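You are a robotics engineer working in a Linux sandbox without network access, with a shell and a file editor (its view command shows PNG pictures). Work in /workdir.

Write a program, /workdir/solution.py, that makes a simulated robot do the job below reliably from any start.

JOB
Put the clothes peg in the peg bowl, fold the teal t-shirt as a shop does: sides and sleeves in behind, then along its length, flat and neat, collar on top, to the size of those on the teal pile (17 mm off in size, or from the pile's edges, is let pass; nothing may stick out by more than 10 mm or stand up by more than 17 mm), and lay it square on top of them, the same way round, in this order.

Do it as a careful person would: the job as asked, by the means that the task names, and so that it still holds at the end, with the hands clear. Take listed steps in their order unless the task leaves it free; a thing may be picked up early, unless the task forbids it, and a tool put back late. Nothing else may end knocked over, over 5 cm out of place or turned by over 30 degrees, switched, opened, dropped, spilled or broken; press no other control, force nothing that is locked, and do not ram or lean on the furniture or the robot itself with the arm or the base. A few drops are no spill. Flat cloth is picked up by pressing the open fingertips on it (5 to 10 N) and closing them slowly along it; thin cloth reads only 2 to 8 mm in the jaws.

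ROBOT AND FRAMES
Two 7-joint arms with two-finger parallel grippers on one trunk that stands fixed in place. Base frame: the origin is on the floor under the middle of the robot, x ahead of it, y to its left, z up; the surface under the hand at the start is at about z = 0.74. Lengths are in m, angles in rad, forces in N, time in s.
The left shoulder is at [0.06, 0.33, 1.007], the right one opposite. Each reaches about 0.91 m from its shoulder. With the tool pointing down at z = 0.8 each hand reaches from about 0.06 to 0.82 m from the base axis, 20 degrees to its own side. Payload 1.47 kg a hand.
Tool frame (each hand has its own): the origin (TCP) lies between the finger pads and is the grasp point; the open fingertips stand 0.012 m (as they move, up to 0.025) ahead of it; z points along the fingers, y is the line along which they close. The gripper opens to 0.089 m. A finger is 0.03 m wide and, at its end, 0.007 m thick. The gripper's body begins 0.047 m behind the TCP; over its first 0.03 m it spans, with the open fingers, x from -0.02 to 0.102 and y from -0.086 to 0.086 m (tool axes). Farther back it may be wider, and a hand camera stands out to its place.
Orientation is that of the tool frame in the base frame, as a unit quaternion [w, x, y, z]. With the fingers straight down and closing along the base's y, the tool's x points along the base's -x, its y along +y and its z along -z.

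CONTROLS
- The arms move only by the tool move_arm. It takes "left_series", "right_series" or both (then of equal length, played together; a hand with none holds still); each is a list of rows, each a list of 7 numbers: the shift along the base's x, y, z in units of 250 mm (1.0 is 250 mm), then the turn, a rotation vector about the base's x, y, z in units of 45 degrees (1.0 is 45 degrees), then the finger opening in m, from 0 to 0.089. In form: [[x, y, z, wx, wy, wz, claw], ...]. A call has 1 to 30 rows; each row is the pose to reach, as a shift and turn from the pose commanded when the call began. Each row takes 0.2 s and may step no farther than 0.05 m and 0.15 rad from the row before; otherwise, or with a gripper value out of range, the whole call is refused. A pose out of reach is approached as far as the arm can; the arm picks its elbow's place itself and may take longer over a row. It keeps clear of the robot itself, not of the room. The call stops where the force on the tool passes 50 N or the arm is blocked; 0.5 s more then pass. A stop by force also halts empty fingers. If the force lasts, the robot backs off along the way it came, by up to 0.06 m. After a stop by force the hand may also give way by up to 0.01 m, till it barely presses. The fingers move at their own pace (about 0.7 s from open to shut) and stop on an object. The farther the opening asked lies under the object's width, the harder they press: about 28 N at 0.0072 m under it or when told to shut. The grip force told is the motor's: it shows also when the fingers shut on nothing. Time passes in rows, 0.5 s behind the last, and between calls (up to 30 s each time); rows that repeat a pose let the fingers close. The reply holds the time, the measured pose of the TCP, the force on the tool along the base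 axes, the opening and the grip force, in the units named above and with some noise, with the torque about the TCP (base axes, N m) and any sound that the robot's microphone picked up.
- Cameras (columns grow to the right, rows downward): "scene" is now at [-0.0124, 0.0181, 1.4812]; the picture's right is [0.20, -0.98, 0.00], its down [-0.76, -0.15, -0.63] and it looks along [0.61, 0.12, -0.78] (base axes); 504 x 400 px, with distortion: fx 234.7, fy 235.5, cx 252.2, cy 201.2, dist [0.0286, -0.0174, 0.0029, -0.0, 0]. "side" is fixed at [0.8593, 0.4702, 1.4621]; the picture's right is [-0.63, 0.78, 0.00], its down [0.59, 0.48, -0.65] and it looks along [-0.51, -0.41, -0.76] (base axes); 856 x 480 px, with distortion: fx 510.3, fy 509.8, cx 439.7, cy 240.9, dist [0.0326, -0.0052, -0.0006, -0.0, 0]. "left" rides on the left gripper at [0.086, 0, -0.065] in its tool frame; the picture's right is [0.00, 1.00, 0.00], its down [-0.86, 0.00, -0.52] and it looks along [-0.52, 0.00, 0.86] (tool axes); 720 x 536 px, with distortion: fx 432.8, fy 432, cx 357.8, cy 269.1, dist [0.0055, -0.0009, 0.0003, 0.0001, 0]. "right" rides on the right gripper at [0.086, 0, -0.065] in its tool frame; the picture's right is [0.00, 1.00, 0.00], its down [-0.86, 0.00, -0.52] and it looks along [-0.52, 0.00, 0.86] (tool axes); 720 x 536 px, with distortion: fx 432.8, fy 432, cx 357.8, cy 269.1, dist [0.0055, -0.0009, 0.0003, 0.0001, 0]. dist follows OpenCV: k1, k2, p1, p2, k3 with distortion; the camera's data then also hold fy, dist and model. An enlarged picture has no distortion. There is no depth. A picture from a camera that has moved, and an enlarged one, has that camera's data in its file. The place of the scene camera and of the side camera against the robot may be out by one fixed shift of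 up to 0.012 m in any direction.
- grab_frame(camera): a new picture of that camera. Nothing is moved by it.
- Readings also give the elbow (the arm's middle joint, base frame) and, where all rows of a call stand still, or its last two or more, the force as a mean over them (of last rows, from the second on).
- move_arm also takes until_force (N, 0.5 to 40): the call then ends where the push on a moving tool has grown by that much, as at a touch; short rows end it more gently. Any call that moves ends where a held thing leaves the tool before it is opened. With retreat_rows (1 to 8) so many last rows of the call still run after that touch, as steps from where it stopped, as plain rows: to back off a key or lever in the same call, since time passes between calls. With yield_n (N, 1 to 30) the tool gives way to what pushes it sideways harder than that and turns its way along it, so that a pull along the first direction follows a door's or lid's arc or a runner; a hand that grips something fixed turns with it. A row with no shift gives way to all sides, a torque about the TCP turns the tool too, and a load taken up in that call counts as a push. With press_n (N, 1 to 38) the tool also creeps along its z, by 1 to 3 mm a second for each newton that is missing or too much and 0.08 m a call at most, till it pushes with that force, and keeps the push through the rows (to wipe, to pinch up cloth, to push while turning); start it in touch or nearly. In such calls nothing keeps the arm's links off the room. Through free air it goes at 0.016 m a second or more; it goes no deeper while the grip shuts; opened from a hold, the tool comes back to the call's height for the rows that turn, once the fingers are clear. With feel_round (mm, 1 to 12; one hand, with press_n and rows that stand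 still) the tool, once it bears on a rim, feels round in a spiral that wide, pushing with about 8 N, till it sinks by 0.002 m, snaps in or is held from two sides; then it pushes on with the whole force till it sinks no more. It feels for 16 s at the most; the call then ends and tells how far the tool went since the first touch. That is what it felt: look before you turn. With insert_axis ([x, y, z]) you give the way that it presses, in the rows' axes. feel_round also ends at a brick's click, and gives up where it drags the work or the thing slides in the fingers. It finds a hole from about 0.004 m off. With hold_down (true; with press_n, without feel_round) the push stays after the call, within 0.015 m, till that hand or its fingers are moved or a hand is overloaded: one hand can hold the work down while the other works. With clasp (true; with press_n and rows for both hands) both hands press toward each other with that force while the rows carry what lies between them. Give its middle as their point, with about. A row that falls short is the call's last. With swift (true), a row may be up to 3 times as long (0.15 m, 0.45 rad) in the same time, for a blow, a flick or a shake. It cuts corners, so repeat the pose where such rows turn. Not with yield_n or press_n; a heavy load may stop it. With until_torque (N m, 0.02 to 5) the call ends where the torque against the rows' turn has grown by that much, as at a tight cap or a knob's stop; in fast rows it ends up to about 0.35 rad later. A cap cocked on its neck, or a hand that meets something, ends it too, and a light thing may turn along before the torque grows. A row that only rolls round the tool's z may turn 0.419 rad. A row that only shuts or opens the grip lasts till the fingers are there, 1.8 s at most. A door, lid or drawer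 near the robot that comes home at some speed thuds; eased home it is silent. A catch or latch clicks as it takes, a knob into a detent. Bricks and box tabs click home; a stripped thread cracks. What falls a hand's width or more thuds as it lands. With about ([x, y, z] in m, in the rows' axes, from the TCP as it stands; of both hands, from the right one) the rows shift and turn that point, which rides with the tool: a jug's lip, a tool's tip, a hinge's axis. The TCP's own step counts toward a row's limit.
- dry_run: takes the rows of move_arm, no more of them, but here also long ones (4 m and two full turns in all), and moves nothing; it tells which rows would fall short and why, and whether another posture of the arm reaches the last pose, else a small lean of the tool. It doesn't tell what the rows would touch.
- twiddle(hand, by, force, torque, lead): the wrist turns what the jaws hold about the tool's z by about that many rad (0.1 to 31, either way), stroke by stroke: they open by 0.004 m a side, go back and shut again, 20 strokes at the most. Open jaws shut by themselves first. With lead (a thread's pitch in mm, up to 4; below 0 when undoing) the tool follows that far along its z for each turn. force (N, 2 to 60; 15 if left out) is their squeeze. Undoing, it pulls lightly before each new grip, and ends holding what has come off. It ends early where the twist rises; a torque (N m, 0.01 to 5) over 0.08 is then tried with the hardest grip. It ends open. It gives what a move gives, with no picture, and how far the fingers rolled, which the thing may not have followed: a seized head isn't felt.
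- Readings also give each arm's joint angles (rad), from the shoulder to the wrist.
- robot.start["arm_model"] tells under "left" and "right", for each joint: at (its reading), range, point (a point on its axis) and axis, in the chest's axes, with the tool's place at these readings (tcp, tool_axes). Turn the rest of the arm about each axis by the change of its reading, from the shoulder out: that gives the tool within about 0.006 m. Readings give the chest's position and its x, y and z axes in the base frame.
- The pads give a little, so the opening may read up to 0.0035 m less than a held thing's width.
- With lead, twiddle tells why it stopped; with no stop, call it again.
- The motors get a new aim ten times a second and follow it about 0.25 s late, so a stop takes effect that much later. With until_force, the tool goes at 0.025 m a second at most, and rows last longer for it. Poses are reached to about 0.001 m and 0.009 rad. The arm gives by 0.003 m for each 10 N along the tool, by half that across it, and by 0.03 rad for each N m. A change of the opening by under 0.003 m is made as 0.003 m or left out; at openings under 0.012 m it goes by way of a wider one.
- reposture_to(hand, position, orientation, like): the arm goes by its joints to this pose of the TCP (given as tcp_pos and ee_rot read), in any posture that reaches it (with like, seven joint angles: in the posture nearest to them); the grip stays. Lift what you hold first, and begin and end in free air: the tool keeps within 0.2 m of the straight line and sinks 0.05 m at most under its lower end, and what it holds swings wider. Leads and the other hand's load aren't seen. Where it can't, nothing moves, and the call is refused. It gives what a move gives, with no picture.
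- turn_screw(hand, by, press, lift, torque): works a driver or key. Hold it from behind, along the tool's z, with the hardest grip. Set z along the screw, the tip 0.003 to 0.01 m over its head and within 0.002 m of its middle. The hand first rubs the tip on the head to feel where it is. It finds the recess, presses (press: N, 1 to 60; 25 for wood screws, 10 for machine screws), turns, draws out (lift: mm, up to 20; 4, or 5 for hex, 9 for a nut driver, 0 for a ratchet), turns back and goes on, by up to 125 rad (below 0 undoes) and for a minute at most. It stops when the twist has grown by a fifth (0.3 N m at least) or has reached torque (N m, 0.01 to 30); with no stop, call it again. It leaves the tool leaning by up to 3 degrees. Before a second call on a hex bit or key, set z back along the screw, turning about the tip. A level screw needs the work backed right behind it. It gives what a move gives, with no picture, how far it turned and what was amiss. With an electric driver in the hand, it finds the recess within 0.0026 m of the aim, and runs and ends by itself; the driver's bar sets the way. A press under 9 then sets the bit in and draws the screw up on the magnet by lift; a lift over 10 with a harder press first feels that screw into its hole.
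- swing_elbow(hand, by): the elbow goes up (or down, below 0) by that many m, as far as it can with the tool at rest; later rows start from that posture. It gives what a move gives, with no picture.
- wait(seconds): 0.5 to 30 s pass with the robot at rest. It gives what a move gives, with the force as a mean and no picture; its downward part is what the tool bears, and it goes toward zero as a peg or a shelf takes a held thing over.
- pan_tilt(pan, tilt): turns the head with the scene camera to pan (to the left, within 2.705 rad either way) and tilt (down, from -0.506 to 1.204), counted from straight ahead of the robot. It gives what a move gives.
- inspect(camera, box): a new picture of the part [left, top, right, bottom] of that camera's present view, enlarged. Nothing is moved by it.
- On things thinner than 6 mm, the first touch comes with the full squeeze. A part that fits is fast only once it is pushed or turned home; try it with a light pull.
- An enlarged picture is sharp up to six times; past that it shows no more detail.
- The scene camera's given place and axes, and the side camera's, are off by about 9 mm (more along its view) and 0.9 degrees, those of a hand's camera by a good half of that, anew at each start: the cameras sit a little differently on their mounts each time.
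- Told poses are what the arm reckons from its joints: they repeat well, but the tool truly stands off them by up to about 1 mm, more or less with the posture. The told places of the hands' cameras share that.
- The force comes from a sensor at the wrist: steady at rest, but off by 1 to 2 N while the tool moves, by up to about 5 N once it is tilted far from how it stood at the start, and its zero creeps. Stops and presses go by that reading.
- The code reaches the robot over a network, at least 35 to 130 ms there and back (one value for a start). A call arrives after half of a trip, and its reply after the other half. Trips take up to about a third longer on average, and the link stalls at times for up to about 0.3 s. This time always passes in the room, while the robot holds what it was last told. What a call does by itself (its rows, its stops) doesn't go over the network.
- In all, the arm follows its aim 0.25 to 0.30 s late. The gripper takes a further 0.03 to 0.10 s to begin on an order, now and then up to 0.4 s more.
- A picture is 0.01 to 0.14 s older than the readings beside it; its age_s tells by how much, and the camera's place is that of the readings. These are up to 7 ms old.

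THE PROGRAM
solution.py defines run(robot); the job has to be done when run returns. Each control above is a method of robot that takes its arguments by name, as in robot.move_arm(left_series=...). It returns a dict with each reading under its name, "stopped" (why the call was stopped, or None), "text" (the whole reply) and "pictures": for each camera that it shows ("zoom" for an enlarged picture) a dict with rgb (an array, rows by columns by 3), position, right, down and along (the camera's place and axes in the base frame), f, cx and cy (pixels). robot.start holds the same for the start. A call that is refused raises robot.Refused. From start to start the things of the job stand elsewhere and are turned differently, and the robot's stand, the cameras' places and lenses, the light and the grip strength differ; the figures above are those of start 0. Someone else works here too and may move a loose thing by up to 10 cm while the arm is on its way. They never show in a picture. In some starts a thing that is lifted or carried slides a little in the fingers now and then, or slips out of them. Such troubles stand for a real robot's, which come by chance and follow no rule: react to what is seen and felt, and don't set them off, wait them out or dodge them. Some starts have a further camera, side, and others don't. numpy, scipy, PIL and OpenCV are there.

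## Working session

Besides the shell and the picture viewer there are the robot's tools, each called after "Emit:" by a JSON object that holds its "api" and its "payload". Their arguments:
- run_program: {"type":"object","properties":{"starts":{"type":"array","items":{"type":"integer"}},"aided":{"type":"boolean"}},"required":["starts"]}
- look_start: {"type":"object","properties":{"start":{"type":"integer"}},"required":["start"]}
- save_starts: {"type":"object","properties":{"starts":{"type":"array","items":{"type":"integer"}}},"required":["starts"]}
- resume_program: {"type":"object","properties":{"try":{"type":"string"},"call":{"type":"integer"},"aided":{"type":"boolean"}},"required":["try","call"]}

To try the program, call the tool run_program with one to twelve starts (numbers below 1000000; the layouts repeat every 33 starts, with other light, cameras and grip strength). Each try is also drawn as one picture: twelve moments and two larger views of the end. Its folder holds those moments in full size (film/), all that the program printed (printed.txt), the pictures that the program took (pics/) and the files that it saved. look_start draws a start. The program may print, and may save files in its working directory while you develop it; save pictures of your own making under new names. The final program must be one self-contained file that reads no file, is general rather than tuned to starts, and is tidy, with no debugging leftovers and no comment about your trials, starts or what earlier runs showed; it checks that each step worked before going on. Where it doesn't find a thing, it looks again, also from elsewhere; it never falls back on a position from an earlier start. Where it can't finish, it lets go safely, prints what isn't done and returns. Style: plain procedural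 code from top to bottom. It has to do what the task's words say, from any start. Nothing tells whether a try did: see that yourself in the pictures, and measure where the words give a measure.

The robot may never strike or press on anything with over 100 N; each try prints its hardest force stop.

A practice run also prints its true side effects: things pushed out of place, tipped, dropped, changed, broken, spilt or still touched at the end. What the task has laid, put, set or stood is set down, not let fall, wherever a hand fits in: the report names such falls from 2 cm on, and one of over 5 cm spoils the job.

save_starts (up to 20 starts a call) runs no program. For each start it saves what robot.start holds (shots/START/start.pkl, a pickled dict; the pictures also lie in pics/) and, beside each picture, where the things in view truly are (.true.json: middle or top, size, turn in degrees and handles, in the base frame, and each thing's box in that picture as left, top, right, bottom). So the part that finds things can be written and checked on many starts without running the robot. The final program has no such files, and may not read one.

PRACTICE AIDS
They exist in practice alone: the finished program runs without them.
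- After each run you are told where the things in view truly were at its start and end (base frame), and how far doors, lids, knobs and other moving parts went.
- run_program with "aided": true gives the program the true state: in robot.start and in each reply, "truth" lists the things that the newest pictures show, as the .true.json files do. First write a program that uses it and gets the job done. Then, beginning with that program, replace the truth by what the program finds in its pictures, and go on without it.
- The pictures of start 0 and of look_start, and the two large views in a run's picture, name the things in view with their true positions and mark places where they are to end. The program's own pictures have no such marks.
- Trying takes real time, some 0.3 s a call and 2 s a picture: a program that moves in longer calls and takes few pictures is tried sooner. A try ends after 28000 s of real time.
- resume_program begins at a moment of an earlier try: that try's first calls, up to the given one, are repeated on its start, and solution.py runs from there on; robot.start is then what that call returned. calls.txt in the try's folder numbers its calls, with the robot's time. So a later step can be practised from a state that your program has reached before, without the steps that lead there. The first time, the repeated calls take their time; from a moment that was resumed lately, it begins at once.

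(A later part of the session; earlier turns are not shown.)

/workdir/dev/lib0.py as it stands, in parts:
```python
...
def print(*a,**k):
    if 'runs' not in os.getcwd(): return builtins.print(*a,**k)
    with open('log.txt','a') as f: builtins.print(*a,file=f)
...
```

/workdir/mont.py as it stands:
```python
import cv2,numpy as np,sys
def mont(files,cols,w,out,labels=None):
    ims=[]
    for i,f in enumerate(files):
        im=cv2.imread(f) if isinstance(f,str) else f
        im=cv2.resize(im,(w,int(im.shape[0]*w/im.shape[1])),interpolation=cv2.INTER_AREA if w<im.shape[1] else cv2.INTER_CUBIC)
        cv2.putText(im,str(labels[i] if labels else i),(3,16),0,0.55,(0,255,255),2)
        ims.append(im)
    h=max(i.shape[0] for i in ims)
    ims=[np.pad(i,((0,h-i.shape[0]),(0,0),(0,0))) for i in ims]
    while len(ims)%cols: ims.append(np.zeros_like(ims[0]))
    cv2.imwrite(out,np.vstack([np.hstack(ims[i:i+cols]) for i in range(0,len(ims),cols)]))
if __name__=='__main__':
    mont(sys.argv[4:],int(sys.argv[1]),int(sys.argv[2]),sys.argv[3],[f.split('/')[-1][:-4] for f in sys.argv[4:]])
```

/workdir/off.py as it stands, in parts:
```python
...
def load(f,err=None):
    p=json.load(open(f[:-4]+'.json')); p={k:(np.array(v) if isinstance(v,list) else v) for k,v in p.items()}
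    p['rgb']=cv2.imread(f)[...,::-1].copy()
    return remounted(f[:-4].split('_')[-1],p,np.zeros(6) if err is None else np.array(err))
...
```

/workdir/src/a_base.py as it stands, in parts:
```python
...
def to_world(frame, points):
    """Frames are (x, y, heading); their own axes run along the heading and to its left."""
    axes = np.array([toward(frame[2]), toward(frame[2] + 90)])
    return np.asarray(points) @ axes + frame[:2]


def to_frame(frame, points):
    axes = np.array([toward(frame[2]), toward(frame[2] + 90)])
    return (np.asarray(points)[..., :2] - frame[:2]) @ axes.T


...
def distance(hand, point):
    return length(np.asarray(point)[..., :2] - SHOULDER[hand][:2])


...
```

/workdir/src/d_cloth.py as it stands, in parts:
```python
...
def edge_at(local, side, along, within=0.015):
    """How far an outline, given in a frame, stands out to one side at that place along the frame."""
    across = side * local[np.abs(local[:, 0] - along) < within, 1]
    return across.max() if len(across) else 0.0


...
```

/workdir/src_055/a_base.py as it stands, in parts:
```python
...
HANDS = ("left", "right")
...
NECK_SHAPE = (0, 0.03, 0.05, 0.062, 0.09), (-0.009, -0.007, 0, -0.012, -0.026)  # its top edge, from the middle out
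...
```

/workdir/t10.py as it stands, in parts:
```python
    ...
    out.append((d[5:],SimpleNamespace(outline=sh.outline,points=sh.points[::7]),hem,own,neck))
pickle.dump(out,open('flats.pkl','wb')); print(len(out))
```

View /workdir/v/a.png

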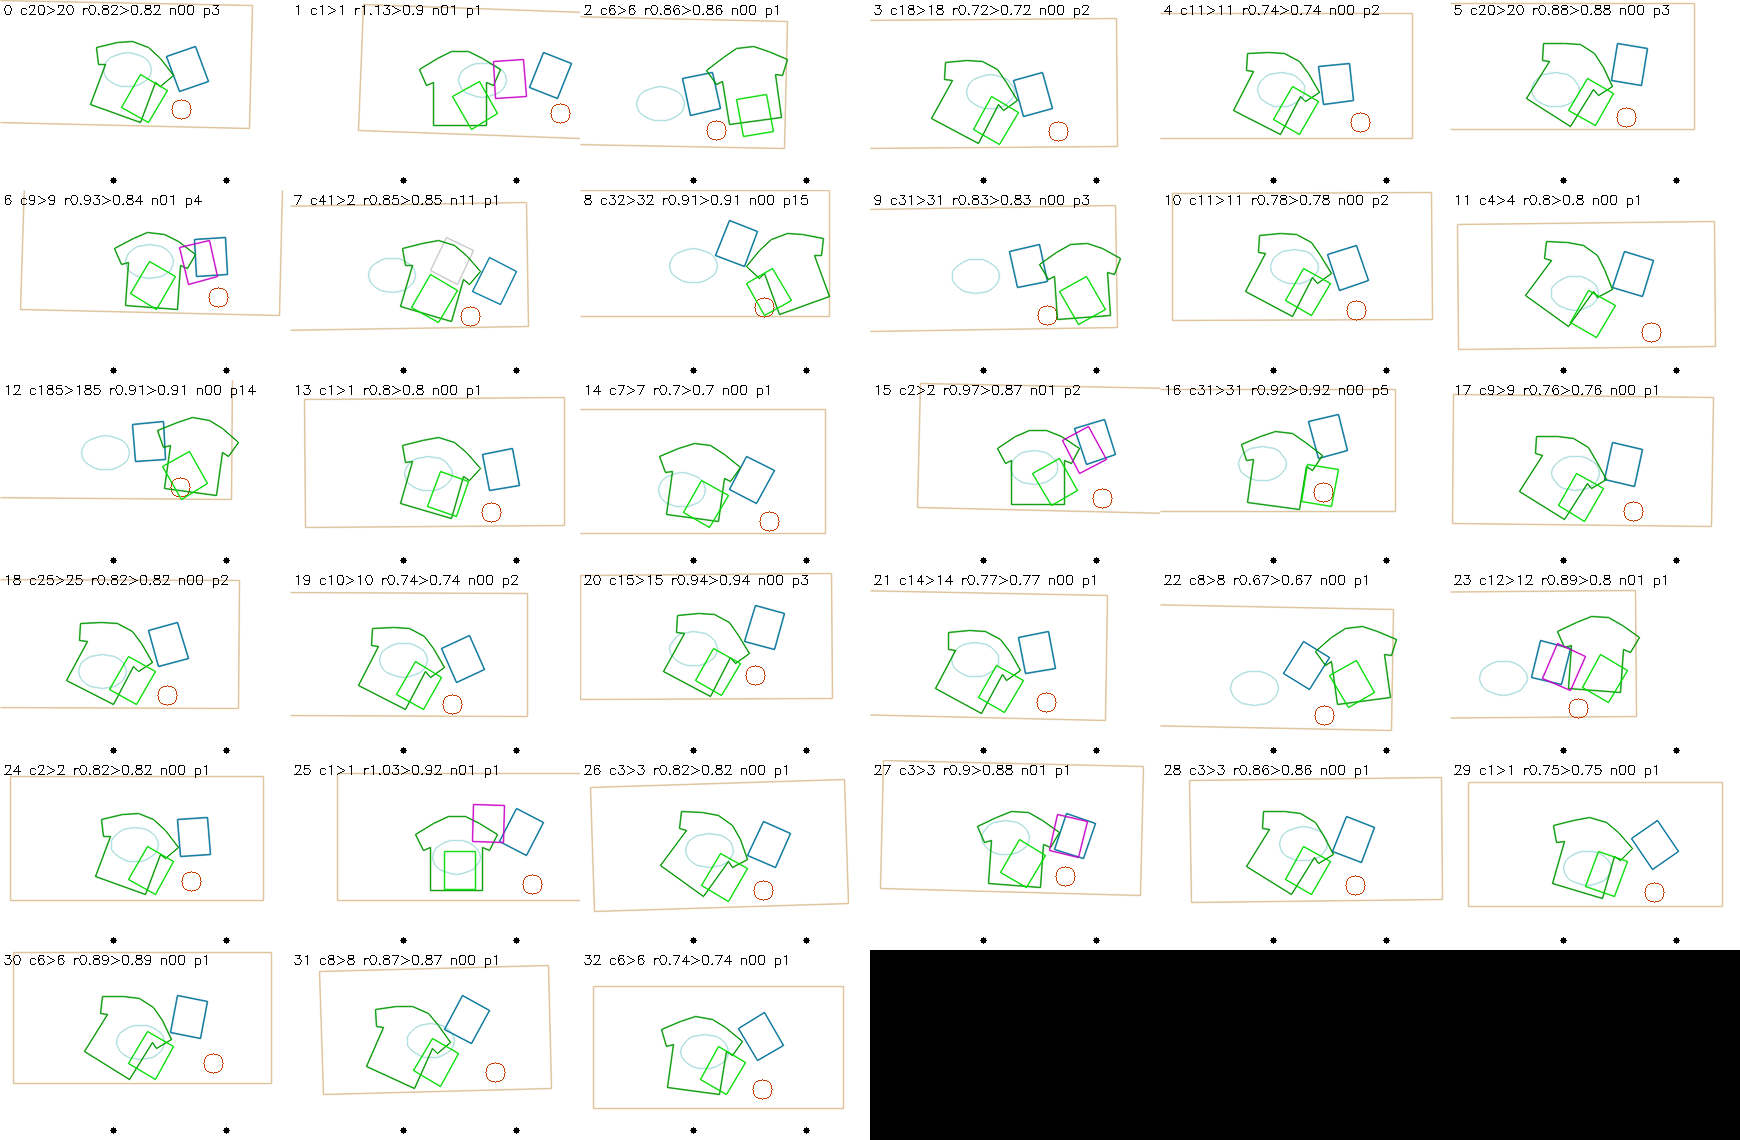

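```bash
cd /workdir; cat > t12.py <<'E'
from off import *
F=pickle.load(open('flats.pkl','rb'))
def fit(sh,hem,pm,ps,scales,drop):
    local = to_frame(hem, sh.outline)
    across = np.arange(-0.16, 0.16, 0.002)
    top = np.array([edge_at(local[:, ::-1], 1, spot, 0.002) for spot in across])
    prior=np.mean(across[top>top.max()-drop][[0,-1]])
    fits=[]
    for middle,sc in product(prior+np.arange(-0.025,0.025,0.001),scales):
        near = np.abs(across - middle) < 0.085
        rest = top[near] - np.interp(np.abs(across[near] - middle)/sc, *NECK_SHAPE)
        line = np.polyfit(across[near] - middle, rest, 1)
        fits.append((np.abs(rest - np.polyval(line, across[near] - middle)).mean() + pm * abs(middle-prior) + ps * abs(line[0]), middle))
    return prior,min(fits)[1]
for drop in (0.012,0.02,0.03):
  for pm,ps,sc in ((0.01,0,[1]),(0.01,0.004,[1]),(0.01,0,[0.8,0.9,1]),(0.03,0.004,[0.8,0.9,1])):
    R=np.array([np.array(fit(sh,hem,pm,ps,sc,drop))-to_frame(hem,neck)[1] for n,sh,hem,own,neck in F])*1000
    print(drop,pm,ps,sc,'prior sd',R[:,0].std().round(1),np.abs(R[:,0]).max().round(),'fit',R[:,1].mean().round(1),R[:,1].std().round(1),np.abs(R[:,1]).max().round())
E
python3 t12.py
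cat > t13.py <<'E'
from off import *
L=pickle.load(open('lays.pkl','rb'))
for s in (8,12,16,20,25,9,5,30):
    l=L[s]; P=l['pile']; T=l['table']; print(s,P.round(2),l['bowl'].round(2),l['heap'].round(2),'front',round(T.frame[0]-T.size[0]/2,2),'right',round(T.frame[1]-T.size[1]/2,2),[[round(float(distance(h,to_world(P,[0,sd*0.13]))),2) for h in HANDS] for sd in (1,-1)])
E
python3 t13.py
```

```text
0.012 0.01 0 [1] prior sd 10.8 33.0 fit -2.6 12.1 55.0
0.012 0.01 0.004 [1] prior sd 10.8 33.0 fit -2.4 9.5 41.0
0.012 0.01 0 [0.8, 0.9, 1] prior sd 10.8 33.0 fit 0.1 3.6 9.0
0.012 0.03 0.004 [0.8, 0.9, 1] prior sd 10.8 33.0 fit -0.6 7.2 30.0
0.02 0.01 0 [1] prior sd 9.5 28.0 fit -2.9 11.1 53.0
0.02 0.01 0.004 [1] prior sd 9.5 28.0 fit -2.2 9.4 41.0
0.02 0.01 0 [0.8, 0.9, 1] prior sd 9.5 28.0 fit 0.5 3.0 8.0
0.02 0.03 0.004 [0.8, 0.9, 1] prior sd 9.5 28.0 fit -0.8 5.9 28.0
0.03 0.01 0 [1] prior sd 11.3 36.0 fit -3.6 12.6 61.0
0.03 0.01 0.004 [1] prior sd 11.3 36.0 fit -2.6 9.3 41.0
0.03 0.01 0 [0.8, 0.9, 1] prior sd 11.3 36.0 fit -0.6 4.0 12.0
0.03 0.03 0.004 [0.8, 0.9, 1] prior sd 11.3 36.0 fit -2.0 6.9 33.0
8 [  0.8    0.08 -21.72] [ 0.43 -0.08] [0.67 0.33] front 0.38 right -0.47 [[0.8, 0.95], [0.79, 0.75]]
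12 [0.76 0.12 4.  ] [ 0.49 -0.06] [0.69 0.38] front 0.42 right -0.37 [[0.69, 0.9], [0.78, 0.78]]
16 [7.9e-01 1.0e-02 1.5e+01] [0.46 0.04] [0.63 0.4 ] front 0.34 right -0.39 [[0.72, 0.84], [0.88, 0.79]]
20 [  0.78  -0.09 -15.55] [ 0.5  -0.03] [0.66 0.33] front 0.36 right -0.48 [[0.81, 0.84], [0.88, 0.7]]
25 [  0.7   -0.36 -27.  ] [ 0.39 -0.43] [0.55 0.02] front 0.29 right -0.76 [[0.9, 0.7], [0.99, 0.59]]
9 [ 0.67  0.07 13.  ] [ 0.38 -0.04] [0.61 0.38] front 0.3 right -0.45 [[0.6, 0.78], [0.75, 0.69]]
5 [ 0.74 -0.06 -9.55] [ 0.43 -0.04] [0.59 0.38] front 0.36 right -0.44 [[0.75, 0.81], [0.84, 0.68]]
30 [  0.73  -0.11 -11.  ] [ 0.45 -0.26] [0.58 0.17] front 0.33 right -0.6 [[0.76, 0.77], [0.86, 0.65]]
```

```bash
cd /workdir; ls; wc -l src/*; cat dev/b.sh
```

```text
__pycache__
dev
fin.py
flats.pkl
hm.py
last.sh
laymap.py
lays.pkl
lays.py
lg.sh
mont.py
off.py
pics
runs
sees.py
shots
show.py
solution.py
src
src_055
start0
t1.py
t10.py
t11.py
t12.py
t13.py
t2.py
t3.py
t4.py
t5.py
t6.py
t7.py
t8.py
t9.py
top.py
tv.py
v
  306 src/a_base.py
  151 src/b_see.py
   44 src/c_calib.py
  273 src/d_cloth.py
  199 src/e_peg.py
  167 src/f_unfold.py
  152 src/g_fold.py
  143 src/h_pile.py
 1435 total
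#!/bin/bash
# b.sh exp.py : src/*.py + dbg + experiment -> solution.py
cd /workdir; cat src/*.py dev/dbg.py "$@" > solution.py; python3 -m py_compile solution.py
```

```bash
cd /workdir; cat src/a_base.py
```

```text
"""Put the clothes peg in its bowl, fold the teal t-shirt and lay it on the pile.

Lengths are in metres, angles in degrees. A heading is a direction on the table, counted from +x toward +y.
"""
from itertools import product
from types import SimpleNamespace

import cv2
import numpy as np
from scipy import ndimage
from scipy.optimize import least_squares
from scipy.spatial import cKDTree
from scipy.spatial.transform import Rotation

HANDS = ("left", "right")
SIDE = {"left": 1, "right": -1}
SHOULDER = {hand: np.array([0.06, 0.33 * SIDE[hand], 1.007]) for hand in HANDS}
WRIST_AT = 0.247                            # wrist behind the TCP
WRIST_NEAR = (0.20, 0.26)                   # its least distance from the other and from its own shoulder
WRIST_FAR = 0.628                           # its greatest distance from its own shoulder
GRIPPER_CORNERS = [(x, y * side, -0.075) for x, y in ((-0.025, 0.055), (0.105, 0.03)) for side in (1, -1)]
CAMERA_AT = np.array([0.086, 0.0, -0.065])  # hand camera in the tool frame
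CAMERA_PITCH = 31.2
TIP = 0.024                                 # fingertips ahead of the TCP, jaws near shut
OPEN = 0.089
TABLE_Z = 0.74
UP = np.array([0.0, 0.0, 1.0])

PILE_HEIGHT, BOWL_HEIGHT, BOWL_RADIUS = 0.042, 0.044, 0.063
# The left half of the spread shirt as (along from the hem, across), with its sleeve and without.
SHIRT_SHAPE = [(0, 0.155), (0.255, 0.155), (0.24, 0.195), (0.33, 0.24), (0.395, 0.135), (0.435, 0.05)]
BODY_SHAPE = [(0, 0.155), (0.37, 0.15), (0.395, 0.135), (0.435, 0.05)]
NECK_SHAPE = (0, 0.03, 0.05, 0.062, 0.09), (-0.009, -0.007, 0, -0.012, -0.026)  # its top edge, from the middle out
HEM_WIDTH = 0.305
HALF_WIDTH, HEM_HALF_WIDTH, TOP_LENGTH = 0.085, 0.080, 0.203  # of the folds on the table; they ease out on the pile

ME = SimpleNamespace(robot=None, now=None, claw=None, mount={}, wood={}, table=None, bowl=None, pile=None, stood=[])


class Unfinished(Exception):
    """A step of the job that could not be done."""


# ---------------------------------------------------------------- geometry

def toward(heading):
    return np.stack([np.cos(np.radians(heading)), np.sin(np.radians(heading))], -1)


def level(heading):
    return np.stack([np.cos(np.radians(heading)), np.sin(np.radians(heading)), np.zeros_like(heading)], -1)


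def heading_of(vector):
    return float(np.degrees(np.arctan2(vector[1], vector[0])))


def wrap(angle, period=360):
    return (angle + period / 2) % period - period / 2


def length(vector):
    return np.linalg.norm(vector, axis=-1)


def at(xy, height):
    """The point that high above the table."""
    return np.insert(np.asarray(xy, float)[..., :2], 2, TABLE_Z + height, axis=-1)


def to_world(frame, points):
    """Frames are (x, y, heading); their own axes run along the heading and to its left."""
    axes = np.array([toward(frame[2]), toward(frame[2] + 90)])
    return np.asarray(points) @ axes + frame[:2]


def to_frame(frame, points):
    axes = np.array([toward(frame[2]), toward(frame[2] + 90)])
    return (np.asarray(points)[..., :2] - frame[:2]) @ axes.T


def spin(angle):
    return Rotation.from_rotvec(np.radians(angle)[..., None] * UP)


def swing(heading, angle):
    """The turn that swings hanging fingertips toward a heading."""
    return Rotation.from_rotvec(np.radians(angle)[..., None] * level(heading - 90))


def down(yaw, pitch=0.0):
    """Fingers down, closing across yaw, with the camera on that side and the tips swung toward it."""
    return swing(yaw, pitch) * spin(yaw) * Rotation.from_euler("x", 180, degrees=True)


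# ---------------------------------------------------------------- arms

def other(hand):
    return HANDS[hand == "left"]


def bearing(hand, point):
    return heading_of(np.asarray(point)[:2] - SHOULDER[hand][:2])


def distance(hand, point):
    return length(np.asarray(point)[..., :2] - SHOULDER[hand][:2])


def wrist_span(hand, tip, turn):
    """How far the arm has to stretch from shoulder to wrist, for one turn of the tool or many."""
    axis = turn.apply(UP)
    arm = tip - (WRIST_AT + TIP) * axis - SHOULDER[hand]
    along = np.sum(arm * axis, -1)
    return np.hypot(along, length(arm - along[..., None] * axis) - 0.076)


def leeway(points):
    """How far points are from the pile and the bowl, seen from above."""
    if ME.pile is None:
        return np.ones(points.shape[:-1])
    return np.minimum(outside(ME.pile, points) - 0.005, length(points[..., :2] - ME.bowl) - BOWL_RADIUS)


def faults(hand, tip, turns):
    """For each turn of the tool: by how much the arm falls short, or wrist and gripper lack room."""
    wrists = tip - (WRIST_AT + TIP) * turns.apply(UP)
    lacks = [wrist_span(hand, tip, turns) - WRIST_FAR]
    lacks += [2 * (WRIST_NEAR[side == hand] - length(wrists - SHOULDER[side])) for side in HANDS]
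    for corner in GRIPPER_CORNERS:
        points = tip + turns.apply(corner)
        lacks.append(3 * (TABLE_Z + 0.008 + BOWL_HEIGHT * (leeway(points) < 0.025) - points[:, 2]))
    return np.maximum(lacks, 0).sum(0)


def leaned(hand, tip, turn):
    """The tool's turn, leaned as little as lets the arm reach there with wrist and gripper clear of everything."""
    angles, offsets = np.mgrid[0:101:2, 0:360:15].reshape(2, -1)
    turns = swing(bearing(hand, tip) + offsets, angles) * turn
    cost = 3500 * faults(hand, tip, turns) + angles * (1 + 0.5 * np.abs(np.sin(np.radians(offsets))))
    return turns[int(cost.argmin())]


def easy_yaw(hand, point, yaw):
    """Of the two yaws with the same closing line, the one with the camera away from the shoulder."""
    heading = bearing(hand, point)
    return heading + wrap(yaw - heading, 180)


def command(name, **arguments):
    reply = getattr(ME.robot, name)(**arguments)
    if "left_tcp_pos" in reply:
        ME.now = reply
    return reply


def turn_of(hand):
    w, x, y, z = ME.now[hand + "_ee_rot"]
    return Rotation.from_quat([x, y, z, w])


def tip_of(hand):
    return np.array(ME.now[hand + "_tcp_pos"]) + TIP * turn_of(hand).apply(UP)


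def force_on(hand):
    return np.array(ME.now[hand + "_contact_force"])


def jaws(hand):
    return ME.now[hand + "_grip_width"]


def pose(tip=None, turn=None, claw=None):
    """A way point of the fingertips; what is left out stays as it was."""
    return tip, turn, claw


def rows_for(ways, step, turn_step):
    """Cut each hand's way points into equally many rows of (TCP, turn, opening)."""
    last = {hand: (tip_of(hand), turn_of(hand), ME.claw[hand]) for hand in ways}
    rows = {hand: [] for hand in ways}
    for index in range(max(map(len, ways.values()))):
        goal, count = {}, 1
        for hand, way in ways.items():
            given = way[min(index, len(way) - 1)]
            goal[hand] = [old if new is None else new for old, new in zip(last[hand], given)]
            angle = (goal[hand][1] * last[hand][1].inv()).magnitude()
            shift = length(goal[hand][0] - last[hand][0]) + TIP * angle
            count = max(count, int(np.ceil(shift / step)), int(np.ceil(angle / turn_step)))
        for hand in ways:
            (tip0, turn0, _), (tip1, turn1, claw) = last[hand], goal[hand]
            rotation = (turn1 * turn0.inv()).as_rotvec()
            for part in np.arange(1, count + 1) / count:
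                turn = Rotation.from_rotvec(rotation * part) * turn0
                rows[hand].append((tip0 + (tip1 - tip0) * part - TIP * turn.apply(UP), turn, claw))
        last = goal
    return rows


def move(ways, step=0.042, **options):
    """Run the fingertips of one or both hands through way points. True if they all arrive."""
    rows = rows_for(ways, step, 0.38 if options.get("swift") else 0.135)
    for first in range(0, len(next(iter(rows.values()))), 30):
        series = {}
        for hand in ways:
            origin, back = np.array(ME.now[hand + "_tcp_pos"]), turn_of(hand).inv()
            part = rows[hand][first:first + 30]
            series[hand + "_series"] = [
                [*map(float, (tcp - origin) / 0.25), *map(float, (turn * back).as_rotvec() / (np.pi / 4)), float(claw)]
                for tcp, turn, claw in part]
            ME.claw[hand] = part[-1][2]
        reply = command("move_arm", **series, **options)
        if reply["stopped"] or "out of reach" in reply["text"]:
            return False
    return True


def travel(hand, tip, turn):
    """Go through free air to a pose, arriving with the elbow up and all joints far from their ends."""
    sign, heading = -SIDE[hand], bearing(hand, tip)
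    roll = wrap(heading - heading_of((swing(heading, -lean_of(turn, heading)) * turn).apply([1, 0, 0])))
    like = [sign * np.radians(heading), 0.0, 0.0, 1.4, 0.0, 1.4, sign * np.radians(roll)]
    x, y, z, w = map(float, turn.as_quat())
    try:
        reply = command("reposture_to", hand=hand, position=[*map(float, tip - TIP * turn.apply(UP))],
                        orientation=[w, x, y, z], like=[*map(float, like)])
        if not reply["stopped"]:
            return True
    except ME.robot.Refused:
        pass
    return move({hand: [pose(tip, turn)]})


def lean_of(turn, heading):
    axis = turn.apply(UP)
    return np.degrees(np.arctan2(axis[:2] @ toward(heading), -axis[2]))


def parking(hand):
    return np.array([0.22, 0.60 * SIDE[hand]])


def park(hand):
    """Stand a hand beside the robot, out of the way and out of the head's view."""
    travel(hand, at(parking(hand), 0.27), down(45 * SIDE[hand]))


# ---------------------------------------------------------------- pictures

def picture(camera):
    """A new picture, with a hand camera's place corrected for how it sits on its mount."""
    return remounted(camera, ME.robot.grab_frame(camera=camera)["pictures"][camera], ME.mount.get(camera, np.zeros(6)))


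def remounted(camera, told, error):
    axes = np.array([told["right"], told["down"], told["along"]])
    lens = np.array([[told["f"], 0, told["cx"]], [0, told.get("fy", told["f"]), told["cy"]], [0, 0, 1]])
    return SimpleNamespace(camera=camera, told=told, rgb=told["rgb"], lens=lens,
                           dist=np.array(told.get("dist", np.zeros(5)), float),
                           place=np.array(told["position"]) + error[:3] @ axes,
                           axes=Rotation.from_rotvec(error[3:]).as_matrix().T @ axes)


def project(view, points):
    local = (np.asarray(points) - view.place) @ view.axes.T
    depth = np.maximum(local[..., 2], 1e-3)
    x, y = np.clip(local[..., 0] / depth, -1.6, 1.6), np.clip(local[..., 1] / depth, -1.6, 1.6)
    k1, k2, p1, p2, k3 = view.dist
    r2 = x * x + y * y
    gain = 1 + r2 * (k1 + r2 * (k2 + r2 * k3))
    bent = np.stack([x * gain + 2 * p1 * x * y + p2 * (r2 + 2 * x * x),
                     y * gain + 2 * p2 * x * y + p1 * (r2 + 2 * y * y)], -1)
    return bent * np.diag(view.lens)[:2] + view.lens[:2, 2]


def rays(view, pixels):
    flat = cv2.undistortPoints(np.asarray(pixels, float).reshape(-1, 1, 2), view.lens, view.dist).reshape(-1, 2)
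    return np.column_stack([flat, np.ones(len(flat))]) @ view.axes


def on_level(view, pixels, height):
    """Where pixels lie on a level that high above the table."""
    ray = rays(view, pixels)
    return (view.place + ray * (TABLE_Z + height - view.place[2]) / ray[:, 2:])[:, :2]


def look(hand, spot, yaw=None, height=0.48):
    """A picture from above a spot, the hand camera looking straight down if the arm reaches that."""
    yaw = bearing(hand, spot) if yaw is None else yaw
    heading = bearing(hand, spot)
    for slant in range(0, 50, 4):
        turn = swing(heading, slant) * down(yaw, CAMERA_PITCH)
        camera = at(spot, 0) - height * swing(heading, slant).apply(-UP)
        tip = camera + turn.apply(TIP * UP - CAMERA_AT)
        if wrist_span(hand, tip, turn) <= WRIST_FAR:
            break
    travel(hand, tip, turn)
    if ME.claw[hand] < OPEN:
        move({hand: [pose(claw=OPEN)]})
    return picture(hand)


def begin(robot):
    ME.robot, ME.now, ME.mount, ME.wood, ME.pile, ME.stood = robot, robot.start, {}, {}, None, []
    ME.claw = {hand: jaws(hand) for hand in HANDS}
```

```bash
cd /workdir; cat src/b_see.py
```

```text
# ---------------------------------------------------------------- seeing

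def tints(view):
    """Per pixel: how much greener, bluer and brighter than the table's wood it is, as logarithms."""
    logs = np.log(cv2.GaussianBlur(view.rgb.astype(np.float32), (0, 0), 0.7) + 6)
    tint = np.dstack([logs[..., 1] - logs[..., 0], logs[..., 2] - logs[..., 0], logs.mean(2)])
    pixels = np.mgrid[:tint.shape[1]:6, :tint.shape[0]:6].reshape(2, -1).T
    ahead = pixels[length(on_level(view, pixels, 0) - [0.65, 0.15]) < 0.45]
    warm = tint[ahead[:, 1], ahead[:, 0]]
    warm = warm[(warm[:, 1] < -0.08) & (warm[:, 1] < warm[:, 0] - 0.07) & (warm[:, 2] > 3.9)]
    if len(warm) > 300:
        warm = warm[warm[:, 1] < np.percentile(warm[:, 1], 30) + 0.12]
        ME.wood[view.camera] = np.median(warm[warm[:, 2] >= np.percentile(warm[:, 2], 35)], axis=0)
    return tint - ME.wood.get(view.camera, np.float32([-0.15, -0.38, 5.0]))


def unhidden(view):
    """The pixels that a hand camera's own open fingers leave free, or all pixels of the head camera."""
    rows, columns = np.indices(view.rgb.shape[:2])
    if view.camera not in HANDS:
        return rows >= 0
    x, y = (columns - view.lens[0, 2]) / view.lens[0, 0], (rows - view.lens[1, 2]) / view.lens[1, 1]
    return (y < 0.17) | (np.abs(x) < 0.39) | (np.abs(x) > 0.68 + 0.6 * (y - 0.17))


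def plan_view(view, middle, reach, cell, height=0.0):
    """The picture as a square map round a spot: tints, and which cells show teal cloth, white, or anything."""
    steps = np.arange(-reach, reach, cell)
    points = np.stack(np.meshgrid(middle[0] + steps, middle[1] + steps, [TABLE_Z + height], indexing="ij"), -1)[:, :, 0]
    pixels = project(view, points).astype(np.float32)
    tint = cv2.remap(tints(view), pixels, None, cv2.INTER_LINEAR)
    seen = cv2.remap(unhidden(view).astype(np.float32), pixels, None, cv2.INTER_LINEAR) > 0.99
    green, blue, bright = np.moveaxis(tint, 2, 0)
    return SimpleNamespace(xy=points[..., :2], cell=cell, seen=seen, green=green, blue=blue, bright=bright,
                           teal=seen & (green > 0.47) & (blue > 0.6),
                           white=seen & (green > 0.05) & (green <= 0.47) & (blue > 0.2) & (bright > -0.5),
                           wood=seen & (np.abs(green) < 0.09) & (np.abs(blue) < 0.2) & (bright > -0.6))


def disc(radius):
    return cv2.getStructuringElement(cv2.MORPH_ELLIPSE, (2 * int(round(radius)) + 1,) * 2)


def opened(mask, radius):
    return cv2.morphologyEx(mask.astype(np.uint8), cv2.MORPH_OPEN, disc(radius)) > 0


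def closed(mask, radius):
    return cv2.morphologyEx(mask.astype(np.uint8), cv2.MORPH_CLOSE, disc(radius)) > 0


def grown(mask, radius):
    return cv2.dilate(mask.astype(np.uint8), disc(radius)) > 0


def blobs(mask, cell, least):
    """The connected parts of a mask with at least that area, largest first."""
    count, labels, stats, _ = cv2.connectedComponentsWithStats(mask.astype(np.uint8))
    order = sorted(range(1, count), key=lambda label: -stats[label, cv2.CC_STAT_AREA])
    return [labels == label for label in order if stats[label, cv2.CC_STAT_AREA] * cell ** 2 >= least]


def border(chart, blob):
    cells = max(cv2.findContours(blob.astype(np.uint8), cv2.RETR_EXTERNAL, cv2.CHAIN_APPROX_NONE)[0], key=len)[:, 0]
    return chart.xy[cells[:, 1], cells[:, 0]]


def box(frame, size):
    return SimpleNamespace(frame=np.array(frame, float), size=np.array(size, float))


def outside(area, points):
    """How far points lie outside a box; below zero inside it."""
    over = np.abs(to_frame(area.frame, points)) - area.size / 2
    return length(np.maximum(over, 0)) + np.minimum(over.max(-1), 0)


def smallest_box(points, heading):
    """The least rectangle round points, with the one of its four headings that is nearest to the given one."""
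    angle = cv2.minAreaRect(np.float32(points * 1000))[2]
    frame = np.array([0, 0, heading + wrap(angle - heading, 90)])
    local = to_frame(frame, points)
    return box([*to_world(frame, (local.max(0) + local.min(0)) / 2), frame[2]], np.ptp(local, axis=0))


def find_table(chart):
    tops = blobs(opened(ndimage.binary_fill_holes(closed(chart.wood, 2)), 0.05 / chart.cell), chart.cell, 0.2)
    if not tops:
        return None
    table = smallest_box(chart.xy[tops[0]], 0)
    local = to_frame(table.frame, chart.xy[tops[0]])
    ends = []
    for axis in (0, 1):
        lanes = np.round(local[:, 1 - axis] / 0.02)
        ends.append(np.percentile([(-local[lanes == lane, axis].min(), local[lanes == lane, axis].max())
                                   for lane in np.unique(lanes)], 60, axis=0) * [-1, 1])
    return box([*to_world(table.frame, np.mean(ends, axis=1)), table.frame[2]], np.ptp(ends, axis=1))


def find_bowl(chart, table):
    """The middle of a reddish ring of the bowl's size round a pale patch; a part of it may be hidden."""
    steps = np.arange(-int(0.07 / chart.cell), int(0.07 / chart.cell) + 1) * chart.cell
    radius = np.hypot(*np.meshgrid(steps, steps))

    def mean_in(shape, values):
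        return cv2.filter2D(np.float32(values * chart.seen), -1, np.float32(shape / shape.sum()))

    red = np.clip(-chart.green / 0.25, 0, 1)
    pale = mean_in(radius < BOWL_RADIUS - 0.01, np.clip(chart.blue / 0.25, 0, 1) * (chart.green < 0.4))
    ring = mean_in(np.abs(radius - BOWL_RADIUS + 0.003) < 0.003, red) - mean_in(radius < BOWL_RADIUS - 0.01, red)
    score = ring * pale * (outside(table, chart.xy) < 0)
    return chart.xy.reshape(-1, 2)[score.argmax()] if score.max() > 0.12 else None


def find_print(chart, table):
    """The points of the largest white patch that is set in teal cloth."""
    for blob in blobs(opened(chart.white & (outside(table, chart.xy) < 0), 0.004 / chart.cell), chart.cell, 0.0015):
        around = grown(blob, 0.016 / chart.cell) & ~grown(blob, 0.008 / chart.cell)
        if chart.teal[around].mean() > 0.55 and blob.sum() * chart.cell ** 2 < 0.008:
            return chart.xy[blob]
    return None


def pegness(chart):
    """How much darker and yellower than the wood round it each cell is."""
    score = np.where(chart.seen, -chart.blue - 0.6 * chart.bright, 0).astype(np.float32)
    weight = chart.wood.astype(np.float32)
    sigma = 0.025 / chart.cell
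    usual = cv2.GaussianBlur(score * weight, (0, 0), sigma) / (cv2.GaussianBlur(weight, (0, 0), sigma) + 1e-3)
    return score - usual


def find_peg(chart, table, bowl, misses=()):
    """A slim dark bar of a peg's size on the bare table, as a box; spots that proved empty are left out."""
    bare = (outside(table, chart.xy) < -0.006) & chart.seen
    for spot in (bowl, *misses):
        bare &= length(chart.xy - spot) > 0.066
    bare &= ~grown(chart.green > 0.25, 0.004 / chart.cell)
    score = np.where(bare, pegness(chart), 0)
    best, peg = 0, None
    for blob in blobs(closed(score > 0.16, 0.004 / chart.cell), chart.cell, 0.0003):
        points = chart.xy[blob]
        spread, axes = np.linalg.eigh(np.cov(points.T))
        wide, long = np.sqrt(12 * spread)
        worth = np.mean(score[blob] + np.maximum(-chart.blue[blob], 0)) * np.exp(
            -((long - 0.075) / 0.025) ** 2 - ((wide - 0.02) / 0.015) ** 2)
        if worth > max(best, 0.04):
            best, peg = worth, box([*points.mean(0), heading_of(axes[:, 1])], [long, wide])
    return peg
```

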